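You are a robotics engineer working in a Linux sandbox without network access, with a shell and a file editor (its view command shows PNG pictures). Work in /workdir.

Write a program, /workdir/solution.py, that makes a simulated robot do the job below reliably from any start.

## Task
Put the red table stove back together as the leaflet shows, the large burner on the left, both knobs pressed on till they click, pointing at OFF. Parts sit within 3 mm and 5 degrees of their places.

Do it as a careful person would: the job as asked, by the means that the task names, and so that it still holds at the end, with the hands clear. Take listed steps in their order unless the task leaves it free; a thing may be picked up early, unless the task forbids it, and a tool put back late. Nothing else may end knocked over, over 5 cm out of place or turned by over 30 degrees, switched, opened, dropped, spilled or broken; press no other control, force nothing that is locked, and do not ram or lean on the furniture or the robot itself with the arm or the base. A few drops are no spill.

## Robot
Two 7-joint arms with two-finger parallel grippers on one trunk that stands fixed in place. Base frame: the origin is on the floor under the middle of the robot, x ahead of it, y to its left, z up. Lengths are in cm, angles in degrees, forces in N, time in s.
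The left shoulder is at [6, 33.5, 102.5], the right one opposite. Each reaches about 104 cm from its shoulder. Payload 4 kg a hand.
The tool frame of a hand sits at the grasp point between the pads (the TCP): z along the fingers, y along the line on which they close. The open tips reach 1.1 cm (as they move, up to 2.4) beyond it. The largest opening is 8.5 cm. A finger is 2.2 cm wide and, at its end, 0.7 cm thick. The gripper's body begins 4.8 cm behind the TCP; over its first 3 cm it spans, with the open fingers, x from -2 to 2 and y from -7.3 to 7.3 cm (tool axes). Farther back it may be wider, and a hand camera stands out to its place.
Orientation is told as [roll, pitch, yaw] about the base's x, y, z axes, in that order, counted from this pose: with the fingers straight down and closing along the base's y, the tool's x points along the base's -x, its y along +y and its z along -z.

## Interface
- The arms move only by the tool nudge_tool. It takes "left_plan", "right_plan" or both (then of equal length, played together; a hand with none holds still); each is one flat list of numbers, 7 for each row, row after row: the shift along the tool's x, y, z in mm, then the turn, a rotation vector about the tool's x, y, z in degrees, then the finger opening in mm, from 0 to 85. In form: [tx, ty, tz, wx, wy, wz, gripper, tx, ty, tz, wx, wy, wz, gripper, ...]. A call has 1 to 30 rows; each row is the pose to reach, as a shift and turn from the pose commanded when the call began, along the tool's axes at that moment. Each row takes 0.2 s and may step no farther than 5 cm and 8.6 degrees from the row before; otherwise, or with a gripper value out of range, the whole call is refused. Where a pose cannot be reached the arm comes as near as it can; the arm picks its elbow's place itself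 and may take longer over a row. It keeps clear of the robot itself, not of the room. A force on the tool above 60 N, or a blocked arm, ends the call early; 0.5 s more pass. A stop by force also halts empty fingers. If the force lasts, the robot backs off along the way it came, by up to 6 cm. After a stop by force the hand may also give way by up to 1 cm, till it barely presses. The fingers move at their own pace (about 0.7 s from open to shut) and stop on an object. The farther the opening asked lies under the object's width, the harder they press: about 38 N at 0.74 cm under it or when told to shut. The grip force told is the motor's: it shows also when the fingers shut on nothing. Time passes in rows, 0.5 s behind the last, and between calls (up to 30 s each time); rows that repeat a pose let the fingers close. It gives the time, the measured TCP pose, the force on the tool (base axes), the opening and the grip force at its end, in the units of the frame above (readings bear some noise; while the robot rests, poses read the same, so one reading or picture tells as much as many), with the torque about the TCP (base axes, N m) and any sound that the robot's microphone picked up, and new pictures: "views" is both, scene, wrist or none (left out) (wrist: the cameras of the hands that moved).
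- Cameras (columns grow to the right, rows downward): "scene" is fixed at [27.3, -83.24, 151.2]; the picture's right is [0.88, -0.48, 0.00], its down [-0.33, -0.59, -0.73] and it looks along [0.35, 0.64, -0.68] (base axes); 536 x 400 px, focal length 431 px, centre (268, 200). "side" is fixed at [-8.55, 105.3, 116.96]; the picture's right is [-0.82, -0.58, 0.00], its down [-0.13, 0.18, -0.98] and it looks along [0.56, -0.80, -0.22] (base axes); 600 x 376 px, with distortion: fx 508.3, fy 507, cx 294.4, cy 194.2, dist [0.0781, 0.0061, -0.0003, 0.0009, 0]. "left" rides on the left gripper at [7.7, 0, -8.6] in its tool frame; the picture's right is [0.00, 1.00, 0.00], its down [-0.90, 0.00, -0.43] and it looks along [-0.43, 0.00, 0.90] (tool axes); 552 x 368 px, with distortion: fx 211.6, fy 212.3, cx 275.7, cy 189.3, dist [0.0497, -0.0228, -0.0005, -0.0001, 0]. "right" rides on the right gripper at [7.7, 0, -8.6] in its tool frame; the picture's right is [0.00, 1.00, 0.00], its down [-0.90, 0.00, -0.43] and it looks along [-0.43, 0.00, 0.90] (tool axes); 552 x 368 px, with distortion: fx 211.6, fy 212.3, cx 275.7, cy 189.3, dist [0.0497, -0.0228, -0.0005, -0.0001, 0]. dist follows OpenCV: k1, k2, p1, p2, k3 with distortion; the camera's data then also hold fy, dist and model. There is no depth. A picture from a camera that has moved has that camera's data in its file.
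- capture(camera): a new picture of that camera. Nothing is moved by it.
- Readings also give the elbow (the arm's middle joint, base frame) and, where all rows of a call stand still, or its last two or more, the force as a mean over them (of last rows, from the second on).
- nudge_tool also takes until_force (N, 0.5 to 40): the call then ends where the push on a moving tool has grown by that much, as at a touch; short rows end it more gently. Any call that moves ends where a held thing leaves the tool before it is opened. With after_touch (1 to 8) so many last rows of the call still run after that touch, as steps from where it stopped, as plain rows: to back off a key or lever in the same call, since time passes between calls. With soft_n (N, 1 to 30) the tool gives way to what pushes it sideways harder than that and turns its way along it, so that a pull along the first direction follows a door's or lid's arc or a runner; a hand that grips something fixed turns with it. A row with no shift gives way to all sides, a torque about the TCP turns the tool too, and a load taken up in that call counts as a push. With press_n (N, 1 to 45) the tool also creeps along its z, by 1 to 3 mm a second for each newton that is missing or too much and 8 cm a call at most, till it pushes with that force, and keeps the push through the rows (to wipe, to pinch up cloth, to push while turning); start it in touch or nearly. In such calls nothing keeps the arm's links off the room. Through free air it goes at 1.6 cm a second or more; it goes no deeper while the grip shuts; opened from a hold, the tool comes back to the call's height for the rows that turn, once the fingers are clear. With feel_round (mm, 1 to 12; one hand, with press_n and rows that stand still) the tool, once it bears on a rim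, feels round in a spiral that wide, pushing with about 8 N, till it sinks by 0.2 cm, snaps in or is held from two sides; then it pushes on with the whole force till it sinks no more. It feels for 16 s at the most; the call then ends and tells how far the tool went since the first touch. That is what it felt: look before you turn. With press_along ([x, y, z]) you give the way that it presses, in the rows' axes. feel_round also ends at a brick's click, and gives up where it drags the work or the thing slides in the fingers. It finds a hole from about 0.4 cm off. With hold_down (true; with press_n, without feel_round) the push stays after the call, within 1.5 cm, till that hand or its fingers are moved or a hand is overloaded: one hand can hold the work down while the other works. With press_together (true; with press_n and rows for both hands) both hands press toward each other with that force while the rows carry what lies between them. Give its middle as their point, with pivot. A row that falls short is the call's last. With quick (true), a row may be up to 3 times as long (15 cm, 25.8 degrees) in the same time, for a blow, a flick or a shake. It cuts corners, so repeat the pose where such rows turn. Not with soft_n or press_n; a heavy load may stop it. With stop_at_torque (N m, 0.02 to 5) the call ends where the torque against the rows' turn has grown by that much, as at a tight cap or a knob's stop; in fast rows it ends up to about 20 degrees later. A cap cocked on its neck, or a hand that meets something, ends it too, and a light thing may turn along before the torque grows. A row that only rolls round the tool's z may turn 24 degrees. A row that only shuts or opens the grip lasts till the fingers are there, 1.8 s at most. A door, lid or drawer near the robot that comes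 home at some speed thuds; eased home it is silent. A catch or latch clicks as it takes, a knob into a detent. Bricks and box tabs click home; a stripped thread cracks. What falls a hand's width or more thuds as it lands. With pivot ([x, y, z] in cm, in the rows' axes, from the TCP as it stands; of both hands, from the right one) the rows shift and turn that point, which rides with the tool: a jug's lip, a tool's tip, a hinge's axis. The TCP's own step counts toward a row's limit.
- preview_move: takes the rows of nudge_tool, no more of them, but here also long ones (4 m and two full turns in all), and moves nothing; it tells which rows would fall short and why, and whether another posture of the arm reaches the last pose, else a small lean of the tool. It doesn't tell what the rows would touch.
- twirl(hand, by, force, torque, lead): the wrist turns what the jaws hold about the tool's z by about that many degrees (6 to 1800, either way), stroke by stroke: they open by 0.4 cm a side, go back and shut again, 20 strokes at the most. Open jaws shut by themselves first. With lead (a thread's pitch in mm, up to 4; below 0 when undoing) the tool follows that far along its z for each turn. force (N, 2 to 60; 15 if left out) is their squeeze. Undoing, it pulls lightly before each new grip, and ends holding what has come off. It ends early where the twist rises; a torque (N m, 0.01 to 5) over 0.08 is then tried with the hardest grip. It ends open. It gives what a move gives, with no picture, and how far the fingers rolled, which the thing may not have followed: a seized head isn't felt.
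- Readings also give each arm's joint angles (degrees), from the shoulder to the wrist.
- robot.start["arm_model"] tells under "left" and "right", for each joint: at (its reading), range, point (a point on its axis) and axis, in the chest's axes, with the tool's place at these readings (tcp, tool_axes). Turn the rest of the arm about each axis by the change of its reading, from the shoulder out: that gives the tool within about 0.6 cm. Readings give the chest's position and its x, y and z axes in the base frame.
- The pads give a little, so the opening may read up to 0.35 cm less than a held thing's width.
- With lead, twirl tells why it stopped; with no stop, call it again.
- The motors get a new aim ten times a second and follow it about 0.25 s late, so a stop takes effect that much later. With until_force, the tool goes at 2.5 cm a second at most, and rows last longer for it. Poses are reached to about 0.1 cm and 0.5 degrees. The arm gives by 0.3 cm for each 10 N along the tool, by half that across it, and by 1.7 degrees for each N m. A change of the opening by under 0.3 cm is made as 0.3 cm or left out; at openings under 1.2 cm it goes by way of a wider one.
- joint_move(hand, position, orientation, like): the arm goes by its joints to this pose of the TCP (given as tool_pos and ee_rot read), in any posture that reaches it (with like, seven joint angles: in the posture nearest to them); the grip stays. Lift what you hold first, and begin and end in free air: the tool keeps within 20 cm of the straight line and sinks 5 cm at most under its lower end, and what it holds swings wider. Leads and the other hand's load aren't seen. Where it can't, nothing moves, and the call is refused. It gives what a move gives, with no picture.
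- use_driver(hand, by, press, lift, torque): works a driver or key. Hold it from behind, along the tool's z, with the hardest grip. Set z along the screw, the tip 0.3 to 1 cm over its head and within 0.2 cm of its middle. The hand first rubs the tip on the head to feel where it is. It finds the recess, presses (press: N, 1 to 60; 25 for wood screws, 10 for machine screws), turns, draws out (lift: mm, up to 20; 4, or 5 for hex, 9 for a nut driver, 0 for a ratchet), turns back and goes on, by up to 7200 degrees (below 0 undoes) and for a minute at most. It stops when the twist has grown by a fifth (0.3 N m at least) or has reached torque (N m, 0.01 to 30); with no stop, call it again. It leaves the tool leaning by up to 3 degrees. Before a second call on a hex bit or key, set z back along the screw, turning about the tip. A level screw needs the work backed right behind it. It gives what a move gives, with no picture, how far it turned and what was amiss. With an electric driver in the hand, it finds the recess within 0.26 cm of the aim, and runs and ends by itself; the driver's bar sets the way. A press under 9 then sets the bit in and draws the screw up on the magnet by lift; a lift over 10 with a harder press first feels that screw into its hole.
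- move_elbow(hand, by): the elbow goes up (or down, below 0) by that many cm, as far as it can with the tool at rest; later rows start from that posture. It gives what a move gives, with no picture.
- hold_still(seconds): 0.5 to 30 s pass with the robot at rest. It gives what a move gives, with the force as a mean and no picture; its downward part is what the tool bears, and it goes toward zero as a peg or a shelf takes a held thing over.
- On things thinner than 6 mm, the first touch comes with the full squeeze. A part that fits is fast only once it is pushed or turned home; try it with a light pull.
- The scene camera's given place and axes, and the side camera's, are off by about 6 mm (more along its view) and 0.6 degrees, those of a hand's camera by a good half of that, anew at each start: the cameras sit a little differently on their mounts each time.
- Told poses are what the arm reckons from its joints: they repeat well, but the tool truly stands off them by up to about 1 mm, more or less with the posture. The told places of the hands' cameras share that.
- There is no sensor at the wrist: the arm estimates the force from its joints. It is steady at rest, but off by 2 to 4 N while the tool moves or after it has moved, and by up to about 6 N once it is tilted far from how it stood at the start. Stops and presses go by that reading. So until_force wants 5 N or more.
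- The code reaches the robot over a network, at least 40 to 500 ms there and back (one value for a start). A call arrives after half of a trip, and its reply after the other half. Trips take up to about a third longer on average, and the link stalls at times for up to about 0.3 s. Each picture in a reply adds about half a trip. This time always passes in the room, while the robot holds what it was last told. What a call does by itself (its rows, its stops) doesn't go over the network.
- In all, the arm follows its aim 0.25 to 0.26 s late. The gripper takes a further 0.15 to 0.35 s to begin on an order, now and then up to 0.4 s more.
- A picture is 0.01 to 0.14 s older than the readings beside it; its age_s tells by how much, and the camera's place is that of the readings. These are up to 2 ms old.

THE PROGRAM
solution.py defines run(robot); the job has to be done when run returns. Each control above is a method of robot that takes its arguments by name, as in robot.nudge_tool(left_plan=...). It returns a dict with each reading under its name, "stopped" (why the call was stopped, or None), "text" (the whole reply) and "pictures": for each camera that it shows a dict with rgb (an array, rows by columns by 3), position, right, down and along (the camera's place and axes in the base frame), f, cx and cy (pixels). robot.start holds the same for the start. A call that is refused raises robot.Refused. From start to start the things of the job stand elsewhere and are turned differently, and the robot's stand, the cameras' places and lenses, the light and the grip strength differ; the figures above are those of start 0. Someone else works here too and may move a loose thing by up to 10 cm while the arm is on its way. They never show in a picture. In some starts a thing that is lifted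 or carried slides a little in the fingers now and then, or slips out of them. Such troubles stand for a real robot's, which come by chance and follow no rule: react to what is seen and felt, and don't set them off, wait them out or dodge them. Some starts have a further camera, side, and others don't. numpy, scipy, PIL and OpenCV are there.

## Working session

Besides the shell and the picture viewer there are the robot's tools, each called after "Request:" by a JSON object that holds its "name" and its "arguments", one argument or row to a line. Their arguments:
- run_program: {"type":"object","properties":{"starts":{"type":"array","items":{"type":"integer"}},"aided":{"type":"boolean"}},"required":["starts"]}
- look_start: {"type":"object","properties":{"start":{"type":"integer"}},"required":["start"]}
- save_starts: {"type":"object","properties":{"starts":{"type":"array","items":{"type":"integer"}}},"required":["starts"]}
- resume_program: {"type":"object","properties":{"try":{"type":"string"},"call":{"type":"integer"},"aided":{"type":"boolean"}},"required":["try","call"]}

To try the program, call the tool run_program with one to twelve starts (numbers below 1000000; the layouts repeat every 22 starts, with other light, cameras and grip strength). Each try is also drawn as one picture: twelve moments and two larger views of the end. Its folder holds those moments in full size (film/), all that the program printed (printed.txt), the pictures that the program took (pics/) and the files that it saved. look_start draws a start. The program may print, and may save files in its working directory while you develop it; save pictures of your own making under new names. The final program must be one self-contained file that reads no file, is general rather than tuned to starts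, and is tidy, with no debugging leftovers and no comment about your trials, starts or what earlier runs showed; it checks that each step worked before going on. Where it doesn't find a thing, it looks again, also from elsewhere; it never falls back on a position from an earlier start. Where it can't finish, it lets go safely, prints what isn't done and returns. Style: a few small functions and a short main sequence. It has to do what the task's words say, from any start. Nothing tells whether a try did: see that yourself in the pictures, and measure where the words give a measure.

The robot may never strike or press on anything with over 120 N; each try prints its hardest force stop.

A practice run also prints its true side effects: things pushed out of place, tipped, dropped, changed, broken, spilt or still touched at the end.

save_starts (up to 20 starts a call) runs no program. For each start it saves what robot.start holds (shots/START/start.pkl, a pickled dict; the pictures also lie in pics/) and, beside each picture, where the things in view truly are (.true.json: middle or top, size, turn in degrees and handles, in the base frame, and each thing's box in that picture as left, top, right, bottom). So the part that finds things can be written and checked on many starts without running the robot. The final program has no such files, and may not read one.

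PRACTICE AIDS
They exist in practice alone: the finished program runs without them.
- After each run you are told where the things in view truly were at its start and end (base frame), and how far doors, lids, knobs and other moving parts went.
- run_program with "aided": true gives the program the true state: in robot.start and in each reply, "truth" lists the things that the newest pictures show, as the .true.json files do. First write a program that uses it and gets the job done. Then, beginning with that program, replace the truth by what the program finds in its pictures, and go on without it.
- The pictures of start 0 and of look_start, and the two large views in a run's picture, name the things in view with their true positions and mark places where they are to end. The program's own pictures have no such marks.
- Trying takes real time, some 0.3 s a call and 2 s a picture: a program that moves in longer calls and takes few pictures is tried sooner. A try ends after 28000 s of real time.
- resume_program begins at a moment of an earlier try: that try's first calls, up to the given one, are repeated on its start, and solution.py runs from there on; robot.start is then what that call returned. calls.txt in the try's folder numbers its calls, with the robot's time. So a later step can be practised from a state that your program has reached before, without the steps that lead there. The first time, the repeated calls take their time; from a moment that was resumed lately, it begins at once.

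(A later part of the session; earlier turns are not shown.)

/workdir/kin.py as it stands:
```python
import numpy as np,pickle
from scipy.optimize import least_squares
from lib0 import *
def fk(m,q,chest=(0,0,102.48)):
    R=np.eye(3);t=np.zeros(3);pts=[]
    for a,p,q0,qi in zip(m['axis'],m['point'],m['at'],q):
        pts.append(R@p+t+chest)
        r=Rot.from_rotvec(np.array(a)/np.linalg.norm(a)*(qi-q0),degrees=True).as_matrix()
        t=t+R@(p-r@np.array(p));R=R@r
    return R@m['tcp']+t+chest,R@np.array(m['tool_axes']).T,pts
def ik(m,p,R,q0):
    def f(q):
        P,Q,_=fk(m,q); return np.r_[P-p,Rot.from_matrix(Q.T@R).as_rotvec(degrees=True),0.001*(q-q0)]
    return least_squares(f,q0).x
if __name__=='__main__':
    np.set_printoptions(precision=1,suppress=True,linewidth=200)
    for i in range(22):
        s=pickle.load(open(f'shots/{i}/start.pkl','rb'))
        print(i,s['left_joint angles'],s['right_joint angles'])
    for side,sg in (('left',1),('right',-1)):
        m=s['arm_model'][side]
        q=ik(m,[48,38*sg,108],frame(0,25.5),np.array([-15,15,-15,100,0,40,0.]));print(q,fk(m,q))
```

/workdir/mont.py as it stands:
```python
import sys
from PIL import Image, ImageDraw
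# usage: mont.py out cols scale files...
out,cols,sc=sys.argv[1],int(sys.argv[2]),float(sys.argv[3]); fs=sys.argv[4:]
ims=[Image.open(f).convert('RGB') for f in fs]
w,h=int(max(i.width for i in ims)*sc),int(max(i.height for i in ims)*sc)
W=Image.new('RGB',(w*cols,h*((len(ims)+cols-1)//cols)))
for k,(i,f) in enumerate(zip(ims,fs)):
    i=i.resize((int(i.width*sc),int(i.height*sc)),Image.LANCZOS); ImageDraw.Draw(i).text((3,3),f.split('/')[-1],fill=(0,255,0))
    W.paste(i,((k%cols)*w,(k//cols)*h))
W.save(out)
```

View /workdir/tmp/a.png

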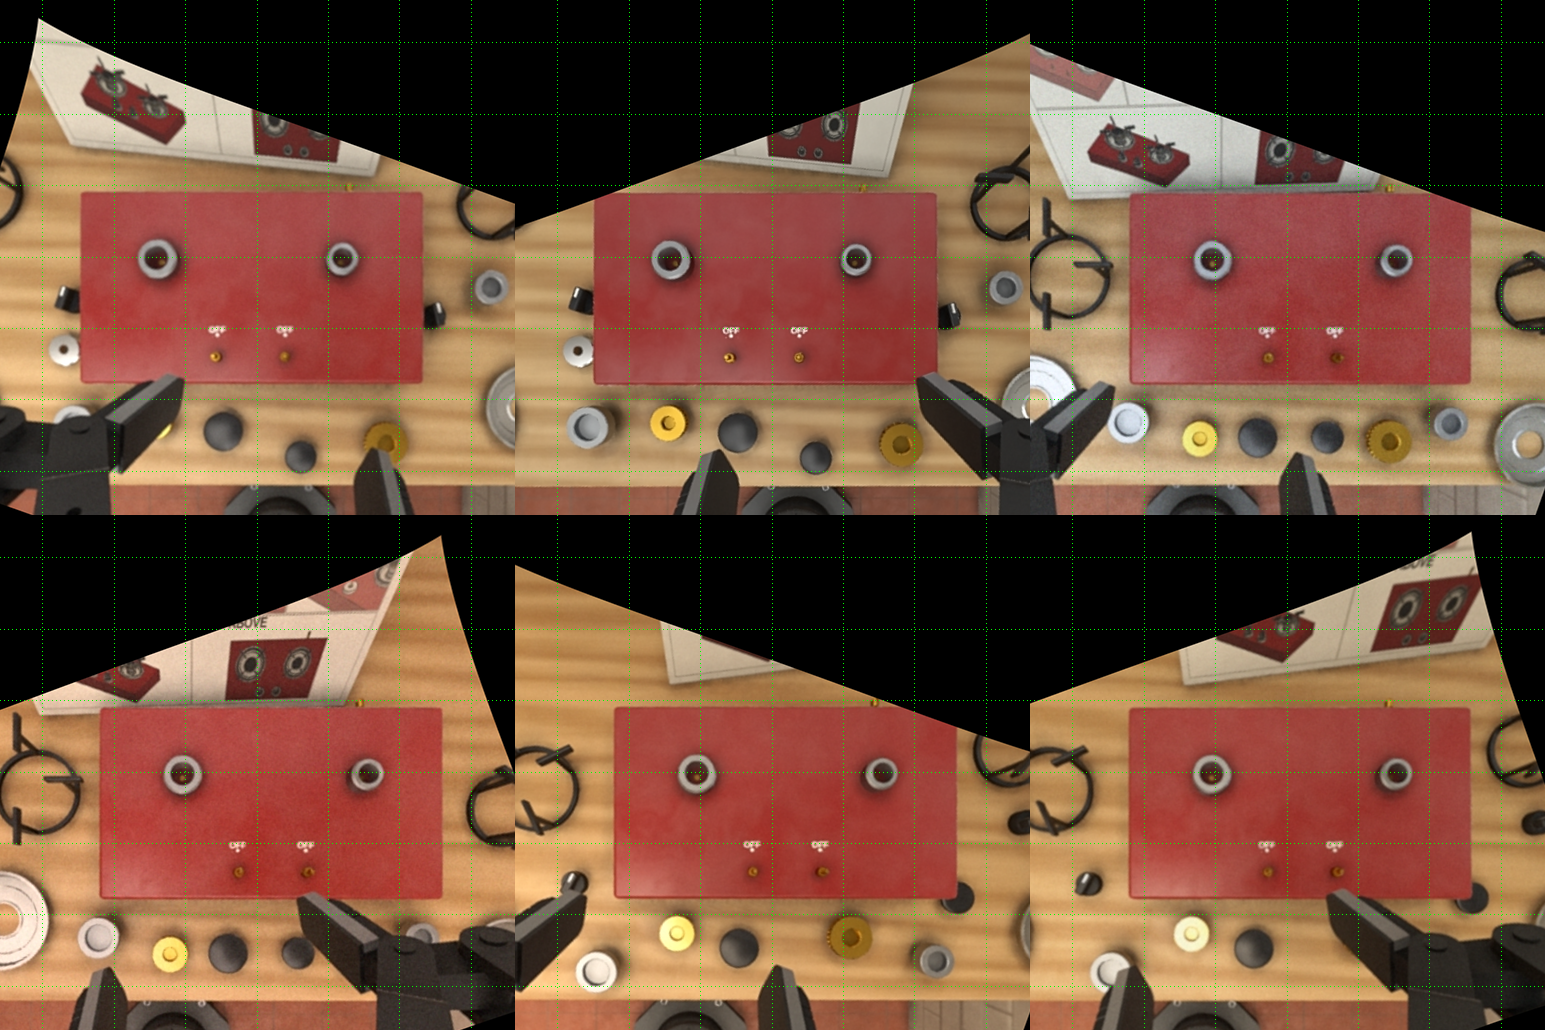

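```bash
cd /workdir
cat > a1.py <<'E'
import numpy as np, json
from scipy.spatial.transform import Rotation as Rot
np.set_printoptions(precision=2,suppress=True,linewidth=200)
R0=np.diag([-1.,1,-1]); UP=np.array([0,0,1.]); TABLE=74.
def frame(head,tilt):
    h,t=np.radians([head,tilt])
    z=np.array([np.sin(t)*np.cos(h),np.sin(t)*np.sin(h),-np.cos(t)])
    y=np.array([np.sin(h),-np.cos(h),0])
    return np.column_stack([np.cross(y,z),y,z])
def unit(a): return np.array([np.cos(np.radians(a)),np.sin(np.radians(a)),0])
def wrap(a): return (a+180)%360-180
def tip(w): return np.sqrt(5.75**2-(w/2-0.55)**2)-3.3
def hand_points(w):
    e=tip(w);P=[]
    for z,x,y0,y1 in ((e,1.1,0,.75),(e-1,1.1,0,1.05),(e-2.3,1.1,0,1.4),(e-3.75,1.35,0,2),(e-5,1.95,0,3.1)):
        P+=[(a*x,s*(w/2+y),z) for a in(-1,0,1) for s in(-1,1) for y in(y0,y1)]
    P+=[(a*2,s*(5.4+w*.23),z) for a in(-1,1) for s in(-1,1) for z in(-6.5,-8.5)]
    P+=[(4.3*np.cos(a),4.3*np.sin(a),z) for a in np.arange(8)*np.pi/4 for z in(-7,-11,-15)]
    P+=[(7.7+a,b,-8.6+c) for a in(-2,2) for b in(-2,2) for c in(-2,1.5)]
    return np.array(P)
class Arm:
    def __init__(s,robot,side,st):
        s.r=robot;s.side=side;s.st=st;s.grip=85;s.sg=1 if side=='left' else -1
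        s.sh=np.array([6,33.5*s.sg,102.5])
    @property
    def p(s): return np.array(s.st['last'][s.side+'_tool_pos'])
    @property
    def R(s): return Rot.from_euler('xyz',s.st['last'][s.side+'_ee_rot'],degrees=True).as_matrix()@R0
    def get(s,k): return s.st['last'][s.side+'_'+k]
    def keep(s,r):
        s.st['last']=r
        if r['stopped']: print('   STOPPED',r['stopped'])
        ex=[l for l in r['text'].split('\n') if not l.startswith(('left','right','chest','time'))]
        if ex: print('   TEXT',[e[:200] for e in ex])
        tr=r.get('truth')
        if tr: s.st['truth']=tr['things'] if isinstance(tr,dict) else tr
        return r
    def home(s):
        s.keep(s.r.joint_move(hand=s.side,position=[62,36*s.sg,106],orientation=[0,25.5,180],like=[-15,18,-20,90,8,48,0]))
    def go(s,p,h=None,t=None,grip=None,step=3.5,hold=0,**kw):
        if grip is not None: s.grip=grip
        P,Q=s.p,s.R; p=np.array(p,float)
        h0=np.degrees(np.arctan2(Q[0,1],-Q[1,1])); t0=np.degrees(np.arctan2(Q[2,0],-Q[2,2]))
        h=h0 if h is None else h; t=t0 if t is None else t
        n=int(max(1,np.ceil(np.linalg.norm(p-P)/step),np.ceil(np.hypot(h-h0,t-t0)/7.5)))
        rows=[]
        for k in list(range(1,n+1))+[n]*hold:
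            f=k/n
            rows.append([*(Q.T@(p-P)*10*f),*Rot.from_matrix(Q.T@frame(h0+(h-h0)*f,t0+(t-t0)*f)).as_rotvec(degrees=True),s.grip])
        return s.keep(s.r.nudge_tool(**{s.side+'_plan':[float(x) for r in rows for x in r]},**kw))
    def fingers(s,g,n=3,**kw):
        s.grip=g
        return s.keep(s.r.nudge_tool(**{s.side+'_plan':[0,0,0,0,0,0,g]*n},**kw))
    def reach(s,p,h,t):
        W=p-31*frame(h,t)[:,2]-s.sh
        return min(72-np.linalg.norm(W+[0,0,7]),np.hypot(*W[:2])-33)
# width, low corner, contact height, side offset, ahead offset, radius, height
K={'drip ring':lambda b:dict(w=.6,low=.45,eta=.55,side=[5.55,6.35][b],r=[5.9,6.7][b],H=1.2,open=2.4,z=80,top=81.4),
 'burner cup':lambda b:dict(w=4.4+b,low=1.2,eta=.8,r=2.2+b/2,H=2.8,z=80.4,top=81.4),
 'burner crown':lambda b:dict(w=4.8+b,low=.4,eta=.7,r=2.4+b/2,H=1.7,z=82.7,top=83.2),
 'burner cap':lambda b:dict(w=4.4+b,low=.35,eta=.4,r=2.2+b/2,H=1.2,z=83.9,top=84.4),
 'pan support':lambda b:dict(w=.45,low=3.8,eta=1.2,back=[4.9,5.55][b],r=[7,7.8][b],H=5.5,open=2.6,z=80.3,top=85.2),
 'bezel':lambda b:dict(w=4.4,low=.15,eta=.4,r=2.2,H=.8,z=80,top=81.8),
 'black':lambda b:dict(w=1.1,low=1.35,eta=.6,r=1.7,H=2.5,z=80.8,top=81.8,open=2.8)}
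def grasp(k,h,t,sd=1):
    T=np.radians(t);e=tip(k['w']);eta=k['eta']
    s=min((eta/max(np.tan(T),1e-3)-eta*np.tan(T))/2,1.1*np.cos(T)-eta*np.tan(T))
    a=-s+1.1*np.cos(T)-e*np.sin(T)-k.get('back',0)
    return a*unit(h)+sd*k.get('side',0)*unit(h+90)+UP*(k['low']+1.1*np.sin(T)+e*np.cos(T))
def clear(P,S,obs):
    d=np.maximum(np.maximum(abs(P[:,0]-S[0])-11.5,abs(P[:,1]-S[1])-20.5),P[:,2]-80).min() if S is not None else 9
    for x,y,r,z in obs: d=min(d,np.maximum(np.hypot(P[:,0]-x,P[:,1]-y)-r,P[:,2]-z).min())
    return d
def run(robot):
    st={'last':robot.start}; arms=[Arm(robot,'left',st),Arm(robot,'right',st)]
    things={}
    def note():
        for t in st['truth']:
            n=t['name']
            if 'knob' in n: n+=' L' if t['centre'][1]>-5 else ' R'
            things[n]=t
    for a in arms: a.home()
    for a in arms: a.go(a.p,views='both'); note()
    S=np.array(things.pop('red table stove')['centre'][:2]+[0.]); print(S,len(things))
    order=[(p+' '+n,n,p=='large') for n in list(K)[:5] for p in('large','small')]+[('stove knob bezel L','bezel',1),('stove knob bezel R','bezel',0),('black stove knob L','black',1),('black stove knob R','black',0)]
    def tell(name,p):
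        c=[t for t in st['truth'] if t['name'] in name]
        if c: t=min(c,key=lambda t:np.linalg.norm(np.array(t['centre'][:2])-p[:2])); return np.array(t['centre'])-p,t['yaw'],t['tilt'],t['foot_top_z']
    for name,kind,big in order:
        k=K[kind](int(big)); th=things.pop(name); p=np.array(th['centre'][:2]+[TABLE])
        T=S+([2.8,10.5*(2*big-1),k['z']] if kind not in('bezel','black') else [-8.3,4*(2*big-1),k['z']])
        obs=[(*t['centre'][:2],t['size'][0]/2+(1.9 if 'supp' in n else 0),t['foot_top_z'][1]) for n,t in things.items()]
        op=k.get('open',k['w']+1.6); HP=hand_points(op); best=None
        hs1=range(-150,151,10);hs2=range(-90,91,10)
        if kind=='pan support': hs1=[wrap(th['yaw']+45+90*i) for i in range(4)];hs2=[-45,45]
        if kind=='black': hs1=[wrap(th['yaw']+90)];hs2=[0]
        for a in arms:
          for t in range(10,61,5):
            for sd in ((1,-1) if 'side' in k else (1,)):
              def cost(q,h,pick):
                g=q+grasp(k,h,t,sd); rad=np.degrees(np.arctan2(*(g-a.sh)[1::-1]))
                c=clear(g+HP@frame(h,t).T,S,obs) if pick else 9
                return 1000*max(0,-a.reach(g,h,t))+abs(wrap(h-rad))*.1+30*max(0,1.2-c)+1000*(c<.3),h
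              c1,h1=min(cost(p,h,1) for h in hs1);c2,h2=min(cost(T,h,0) for h in hs2)
              c=c1+c2+abs(t-20)*.5
              if best is None or c<best[0]: best=(c,a,t,sd,h1,h2)
        c,a,t,sd,h1,h2=best; print(name,th['yaw'],a.side,'cost',round(c),'tilt',t,sd,h1,h2)
        if c>900: continue
        o=arms[a is arms[0]]
        if abs(o.p[1])<42: o.go([56,48*o.sg,104],10*o.sg,20)
        g=p+grasp(k,h1,t,sd)
        a.go([*g[:2],94],h1,t,grip=op*10)
        a.go(g+UP*3,views='wrist'); a.go(g,step=1,until_force=10); print('  at',a.p-g,a.get('contact_force'))
        a.fingers(0,4); print('  width',a.get('gripper_width'),a.get('grip_force'),a.p-g,a.get('contact_force'))
        a.go(g+UP*3,step=1.5,views='wrist'); print('  lifted',tell(name,p+UP*3),a.get('gripper_width'))
        off=grasp(k,h2,t,sd); hi=max(k['top']+2,87)
        a.go([*g[:2],hi+off[2]],h1,t); a.go([*(T+off)[:2],hi+off[2]],h2,t)
        a.go([*(T+off)[:2],k['top']+.6+off[2]],h2,t,views='wrist'); print('  hover',tell(name,a.p-off),a.p-T-off)
        a.go(T+off-UP*(.1 if kind!='black' else .8),h2,t,step=.3,until_force=8 if kind!='black' else 25,hold=2); print('  down',a.p-T-off,a.get('contact_force'))
        a.fingers(op*10-4,4); a.go(a.p+UP*5,views='wrist'); print('  left',tell(name,T))
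        a.go([*a.p[:2],96])
E
cp a1.py solution.py
```

```text
(no output)
```

Request:
{"name": "run_program", "arguments": {
  "starts": [0],
  "aided": true
}}

```text
start 0: the program ran to its end; ended at 338 s after 167 calls; force stops 0; side effects: none; picture: runs/008_start0/film.png
truly, at the start (base frame, cm): large drip ring middle [59.7, 28.4, 74.6], turned 165.0 degrees; large burner cup middle [57.3, 10.5, 75.4], turned -82.0 degrees; large burner crown middle [57.0, -27.3, 74.8], turned -68.0 degrees; large burner cap middle [54.4, -6.3, 74.6], turned 157.0 degrees; large pan support middle [82.7, 23.3, 76.7], turned -70.0 degrees; stove knob bezel middle [67.5, 15.5, 74.4], turned -108.0 degrees; small drip ring middle [55.3, -43.8, 74.6], turned -166.0 degrees; small burner cup middle [68.6, -52.0, 75.4], turned -169.0 degrees; small burner crown middle [54.6, 2.5, 74.8], turned 173.0 degrees; small burner cap middle [55.7, -14.6, 74.6], turned -24.0 degrees; small pan support middle [82.9, -41.9, 76.7], turned 88.0 degrees; stove knob bezel middle [71.8, -36.6, 74.4], turned 160.0 degrees; black stove knob middle [74.4, 38.3, 75.2], turned -39.0 degrees; black stove knob middle [86.5, -54.9, 75.2], turned 135.0 degrees
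truly, at the end (base frame, cm): large drip ring middle [76.9, 0.5, 80.6], turned 146.0 degrees; large burner cup middle [76.7, 0.5, 81.6], turned -95.0 degrees; large burner crown middle [76.7, 0.4, 83.1], turned -48.0 degrees; large burner cap middle [76.7, 0.5, 84.0], turned 155.0 degrees; large pan support middle [76.8, 0.4, 83.0], turned -90.0 degrees; stove knob bezel middle [65.7, -6.0, 80.4], turned -77.0 degrees; small drip ring middle [76.8, -20.6, 80.6], turned -135.0 degrees; small burner cup middle [76.7, -20.6, 81.6], turned -140.0 degrees; small burner crown middle [76.7, -20.6, 83.1], turned 143.0 degrees; small burner cap middle [76.8, -20.6, 84.0], turned -34.0 degrees; small pan support middle [76.9, -20.6, 83.0], turned -180.0 degrees; stove knob bezel middle [65.8, -14.0, 80.4], turned 130.0 degrees; black stove knob middle [65.7, -6.0, 82.1], turned -90.0 degrees; black stove knob middle [86.5, -54.9, 75.2], turned 135.0 degrees; red table stove middle [74.0, -10.0, 77.9], turned -90.0 degrees; leaflet middle [104.2, -17.6, 87.3], turned -88.0 degrees
-0.9, -1.5]
  left (array([ 0. , -0.1,  0.1]), -34.0, 0, [83.4, 84.6])
large pan support -70.0 left cost 4 tilt 20 1 -25.0 -45
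  at [-0.08  0.05 -0.06] [-0.6, -1.3, 2.1]
  width 0.58 36.4 [-0.09  0.04 -0.07] [-1.6, -0.9, 1.8]
  lifted (array([ 0. , -0.1,  2.7]), -70.0, 1, [76.9, 82.5]) 0.58
  hover (array([-0.01, -0.12,  2.81]), -90.0, 0, [85.8, 91.4]) [ 0.01 -0.08  5.49]
  down [-0.02 -0.01 -0.07] [0.2, -0.2, 0.8]
  left (array([ 0. , -0.1,  2.7]), -90.0, 0, [80.3, 85.8])
small pan support 88.0 right cost 8 tilt 20 1 -47.0 45
  at [-0.08  0.02 -0.02] [1.9, -0.7, -0.6]
  width 0.58 36.8 [-0.08  0.03  0.03] [1.1, -0.7, -0.2]
  lifted (array([ 0. , -0.1,  2.7]), 88.0, 1, [76.8, 82.5]) 0.58
  hover (array([-0.01,  0.  ,  2.75]), -180.0, 0, [85.7, 91.2]) [ 0.01 -0.    5.45]
  down [ 0.01 -0.06  0.02] [2.0, 0.8, -2.1]
  left (array([ 0.1, -0.1,  2.7]), -180.0, 0, [80.3, 85.8])
stove knob bezel L -108.0 left cost 5 tilt 20 1 -60 -30
  at [ 0.03 -0.01  0.02] [-0.1, -0.8, 2.1]
  width 4.29 38.0 [ 0.06 -0.02  0.06] [-0.4, -0.8, 4.5]
  lifted (array([0. , 0.1, 0.3]), -108.0, 0, [76.8, 77.7]) 4.29
  hover (array([ 0.02, -0.03,  0.33]), -78.0, 0, [82.3, 83.1]) [-0.12 -0.07  2.37]
  down [-0.02 -0.03  0.07] [0.9, 0.0, 5.6]
  left (array([0. , 0. , 0.4]), -77.0, 0, [80.0, 80.8])
stove knob bezel R 160.0 right cost 5 tilt 20 1 50 20
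  at [-0.   -0.1   0.03] [0.3, 0.5, -1.5]
  width 4.32 37.7 [-0.   -0.07  0.03] [1.7, 2.1, -0.7]
  lifted (array([0. , 0.1, 0.4]), 160.0, 0, [77.0, 77.8]) 4.32
  hover (array([0.06, 0.02, 0.35]), 130.0, 0, [82.3, 83.1]) [ 0.04 -0.02  2.35]
  down [-0.05 -0.   -0.  ] [0.1, -0.1, 0.9]
  left (array([0.1, 0. , 0.4]), 130.0, 0, [80.0, 80.8])
black stove knob L -39.0 left cost 8 tilt 20 1 51.0 0
  at [-0.02 -0.03 -0.04] [0.4, -0.9, 2.1]
  width 1.22 38.6 [-0.03 -0.04 -0.05] [0.4, -1.0, 2.2]
  lifted (array([0.1, 0. , 1.4]), -39.0, 1, [77.1, 79.6]) 1.22
  hover (array([ 0.09, -0.03,  1.29]), -90.0, 0, [82.5, 85.0]) [ 0.01 -0.07  1.61]
   STOPPED stopped in row 11 (left hand): the force on the tool changed by as much as was asked; the commanded pose now lies on the row's line, as far along as the tool got
   TEXT ['heard: snap', "stopped in row 11 (left hand): the force on the tool changed by as much as was asked; the commanded pose now lies on the row's line, as far along as the tool got"]
  down [-0.07  0.02 -0.07] [-2.5, 1.7, 3.4]
  left (array([0. , 0. , 1.3]), -90.0, 0, [80.8, 83.3])
black stove knob R 135.0 right cost 15288 tilt 10 1 -135.0 0
```

```bash
cd /workdir; head -58 runs/008_start0/printed.txt | cut -c1-200; F=($(ls runs/008_start0/pics/*_left.png runs/008_start0/pics/*_right.png | grep -v 000_ | sort)); echo ${#F[@]}; echo ${F[@]:0:8}; python3 mont.py tmp/a.png 4 0.75 ${F[@]:2:4} ${F[@]:10:4} ${F[@]:18:4} ${F[@]:26:4} ${F[@]:34:4} ${F[@]:42:4} ${F[@]:50:4}
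```

```text
[ 74. -10.   0.] 14
large drip ring 165.0 left cost 0 tilt 20 1 0 -20
  at [ 0.08  0.02 -0.  ] [-0.6, -0.1, 2.9]
  width 0.48 34.8 [0.05 0.   0.03] [-1.0, -0.2, 3.9]
  lifted (array([ 0.3,  0.3, -1. ]), 168.0, 14, [73.6, 78.4]) 0.35
  hover (array([ 0.27, -0.08, -0.1 ]), 147.0, 8, [80.1, 83.8]) [-0.17 -0.12  2.1 ]
  down [0.1  0.07 0.01] [-3.0, -1.4, 4.8]
  left (array([0.1, 0. , 0.6]), 146.0, 0, [80.0, 81.2])
small drip ring -166.0 right cost 1 tilt 20 -1 -20 10
  at [-0.    0.04 -0.07] [1.9, -1.1, -0.6]
  width 0.51 34.6 [0.03 0.03 0.02] [4.1, -1.3, 2.4]
  lifted (array([-0.1, -0.4, -0.9]), -167.0, 16, [73.2, 78.9]) 0.35
  hover (array([ 0.  , -0.2 , -0.37]), -136.0, 10, [79.5, 83.6]) [-0.1   0.2   1.97]
  down [ 0.06 -0.07  0.14] [1.2, 5.0, 1.2]
  left (array([ 0. , -0.1,  0.6]), -135.0, 0, [80.0, 81.2])
large burner cup -82.0 right cost 0 tilt 20 1 40 30
  at [ 0.06 -0.01  0.03] [-0.6, 0.0, -2.4]
  width 5.41 37.6 [ 0.09 -0.    0.06] [-1.0, 0.1, -2.4]
  lifted (array([0. , 0. , 1.3]), -82.0, 0, [76.9, 79.7]) 5.41
  hover (array([-0.01, -0.09,  1.33]), -95.0, 1, [82.0, 84.8]) [ 0.01 -0.11  1.67]
  down [-0.01  0.01 -0.12] [1.4, -0.7, 0.2]
  left (array([-0.1, -0.1,  1.2]), -95.0, 0, [80.2, 83.0])
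small burner cup -169.0 right cost 0 tilt 20 1 -20 10
  at [-0.04 -0.06  0.02] [0.0, -2.0, -1.2]
  width 4.42 37.7 [-0.03 -0.07  0.04] [0.1, -1.6, -1.1]
  lifted (array([-0.1,  0.1,  1.3]), -169.0, 0, [76.9, 79.7]) 4.42
  hover (array([-0.02, -0.01,  1.36]), -139.0, 0, [81.9, 84.8]) [-0.08  0.01  1.54]
  down [ 0.02  0.   -0.12] [0.2, 0.3, -2.0]
  left (array([0. , 0. , 1.2]), -140.0, 0, [80.2, 83.0])
large burner crown -68.0 right cost 1 tilt 20 1 10 30
  at [-0.    0.01  0.01] [1.9, 2.2, -0.4]
  width 5.7 37.2 [-0.01 -0.01  0.01] [1.6, 2.2, 0.6]
  lifted (array([0. , 0. , 0.9]), -68.0, 0, [77.0, 78.8]) 5.7
  hover (array([ 0.09, -0.01,  0.86]), -48.0, 0, [84.2, 86.0]) [0.11 0.01 1.54]
  down [-0.12  0.04 -0.39] [1.8, 1.2, 0.4]
  left (array([-0.1,  0. ,  0.4]), -48.0, 0, [82.3, 84.0])
small burner crown 173.0 right cost 0 tilt 20 1 40 10
  at [ 0.02 -0.03  0.04] [-0.5, 0.3, 0.1]
  width 4.77 37.6 [ 0.01 -0.03  0.07] [-0.6, 0.6, 0.5]
  lifted (array([0. , 0. , 0.8]), 173.0, 1, [76.9, 78.7]) 4.77
  hover (array([ 0.03, -0.05,  0.8 ]), 142.0, 1, [84.0, 85.8]) [ 0.07 -0.05  1.4 ]
  down [-0.09 -0.03 -0.31] [1.5, -0.5, 0.0]
  left (array([-0.1, -0.1,  0.4]), 143.0, 0, [82.3, 84.0])
large burner cap 157.0 right cost 1 tilt 20 1 30 30
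  at [-0.01 -0.02  0.06] [0.1, 0.1, -1.5]
  width 5.38 37.4 [-0.03 -0.04  0.04] [0.0, -0.1, -1.4]
  lifted (array([ 0. , -0.1,  0.5]), 157.0, 0, [76.9, 78.1]) 5.38
  hover (array([-0.01, -0.02,  0.57]), 157.0, 0, [85.2, 86.4]) [ 0.11 -0.08  1.33]
  down [-0.06  0.03 -0.23] [1.3, 0.1, -2.9]
  left (array([-0.1,  0. ,  0.1]), 155.0, 0, [83.4, 84.6])
small burner cap -24.0 right cost 0 tilt 20 1 20 10
  at [ 0.02 -0.05  0.04] [0.8, -0.1, -1.4]
  width 4.42 37.7 [ 0.02 -0.07  0.03] [0.5, -0.2, -1.2]
  lifted (array([0. , 0. , 0.6]), -24.0, 0, [77.0, 78.2]) 4.42
  hover (array([ 0.  , -0.05,  0.53]), -34.0, 0, [84.9, 86.1]) [-0.    0.05  1.07]
  down [-0.01 -0.02 -0.13] [0.4, -0.9, -1.5]
  left (array([ 0. , -0.1,  0.1]), -34.0, 0, [83.4, 84.6])
large pan support -70.0 left cost 4 tilt 20 1 -25.0 -45
54
runs/008_start0/pics/005_left.png runs/008_start0/pics/006_right.png runs/008_start0/pics/009_left.png runs/008_start0/pics/013_left.png runs/008_start0/pics/017_left.png runs/008_start0/pics/021_left.png runs/008_start0/pics/027_right.png runs/008_start0/pics/031_right.png
```

View /workdir/tmp/a.png

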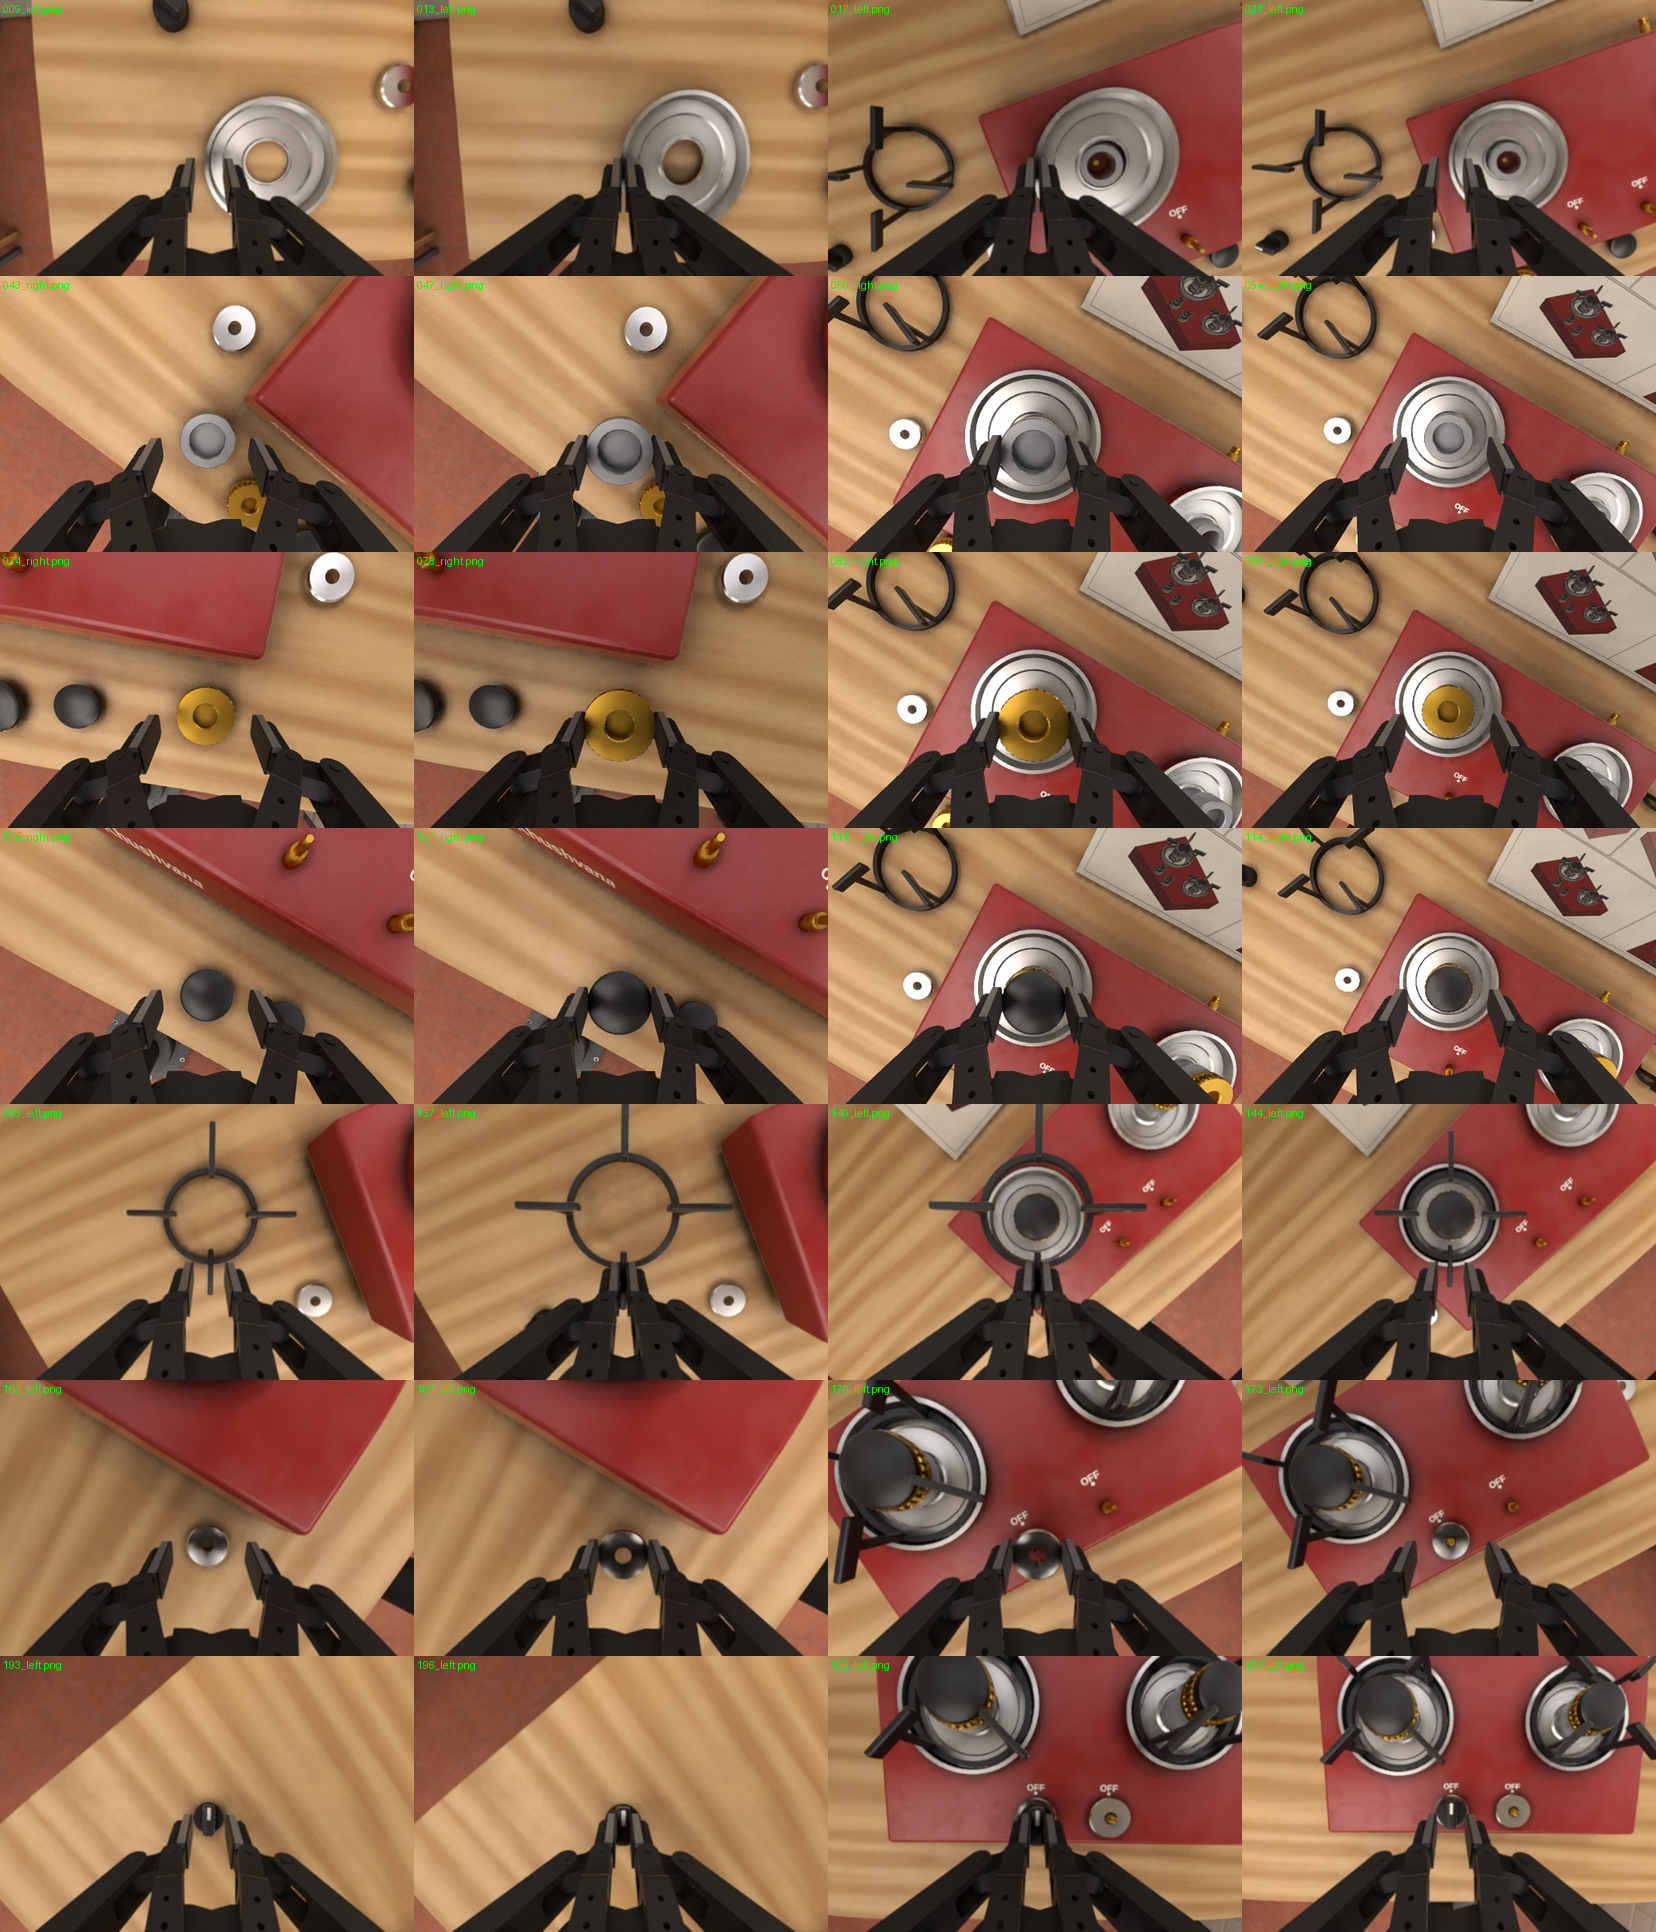

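```bash
cd /workdir
python3 - <<'E'
s=open('a1.py').read()
a=s.index('def frame'); b=s.index('def unit')
s=s[:a]+"def frame(h,t,r=0): return Rot.from_euler('ZXY',[h,r,-t],degrees=True).as_matrix()@np.diag([1.,-1,-1])\n"+s[b:]
s=s.replace("def go(s,p,h=None,t=None,grip","def go(s,p,h=None,t=None,r=None,grip")
s=s.replace("h0=np.degrees(np.arctan2(Q[0,1],-Q[1,1])); t0=np.degrees(np.arctan2(Q[2,0],-Q[2,2]))","h0,r0,t0=Rot.from_matrix(Q@np.diag([1.,-1,-1])).as_euler('ZXY',degrees=True)*[1,1,-1]; r=r0 if r is None else r")
s=s.replace("np.hypot(h-h0,t-t0)/7.5","np.linalg.norm([h-h0,t-t0,r-r0])/7").replace("t0+(t-t0)*f))","t0+(t-t0)*f,r0+(r-r0)*f))")
s=s.replace("low=1.2,eta=.8,r=2.2+b/2,H=2.8,z=80.4","low=1.35,eta=.7,r=2.2+b/2,H=2.8,z=80.2").replace("low=.4,eta=.7,r=2.4+b/2,H=1.7,z=82.7,top=83.2","low=.55,eta=.6,r=2.4+b/2,H=1.7,z=82.3,top=83").replace("low=.35,eta=.4,r=2.2+b/2,H=1.2,z=83.9,top=84.4","low=.45,eta=.35,r=2.2+b/2,H=1.2,z=83.4,top=84").replace("top=85.2","top=84.6")
s=s.replace("if r['stopped']: print('   STOPPED',r['stopped'])","").replace("e[:200] for e in ex","e[:60] for e in ex")
a=s.index("        g=p+grasp(k,h1,t,sd)\n")
s=s[:a]+'''        ro=-sd*[15,20][int(big)] if kind=='drip ring' else 0
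        if ro: k['side']+=.35; k['low']+=.05
        g=p+grasp(k,h1,t,sd)
        a.go([*g[:2],94],h1,t,ro,grip=op*10)
        a.go(g+UP*7,views='wrist')
        e=tell(name,p)[0]
        if np.hypot(*e[:2])>.15: print('  MOVED',e); p[:2]+=e[:2]; g[:2]+=e[:2]; a.go(g+UP*7)
        a.go(g+UP*3,views='wrist')
        e=tell(name,p)[0]
        if np.hypot(*e[:2])>.15: print('  MOVED LATE',e); p[:2]+=e[:2]; g[:2]+=e[:2]; a.go(g+UP*3)
        a.go(g,step=1,until_force=10)
        a.fingers(0,4); print('  width',a.get('gripper_width'),a.get('grip_force'),a.p-g,a.get('contact_force'))
        off=grasp(k,h1,t,sd)
        a.go(g+UP*4,step=1.5,views='wrist'); print('  lifted',tell(name,a.p-off+UP*k['H']/2)[:3],a.get('gripper_width'))
        off=grasp(k,h2,t,sd); hi=max(k['top']+4,87)
        a.go([*g[:2],hi+off[2]],h1,t); 
        a.go([*((T+off)[:2]-4*unit(h2)[:2]),k['top']+4+off[2]],h2,t,views='wrist'); print('  hover',tell(name,a.p-off+UP*k['H']/2)[:3],a.get('gripper_width'))
        if a.get('gripper_width')<.15: print('  LOST'); a.go(a.p+UP*8,grip=60,views='both'); print(tell(name,a.p)); continue
        err=unit(37*len(things))*(.15 if big else .25)
        a.go(np.r_[(T+off)[:2],k['top']+.4+off[2]]+err,h2,t)
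        a.go(T+off+err-UP*(.1 if kind!='black' else .8),h2,t,step=.3,until_force=8 if kind!='black' else 25,hold=2); print('  down',a.p-T-off,a.get('contact_force'))
        a.fingers(op*10-4,4); a.go(a.p+UP*5,views='wrist'); print('  left',tell(name,T+UP*k['H']/2)[:3])
        a.go([*a.p[:2],96])
'''
open('a2.py','w').write(s)
E
cp a2.py solution.py
```

```text
(no output)
```

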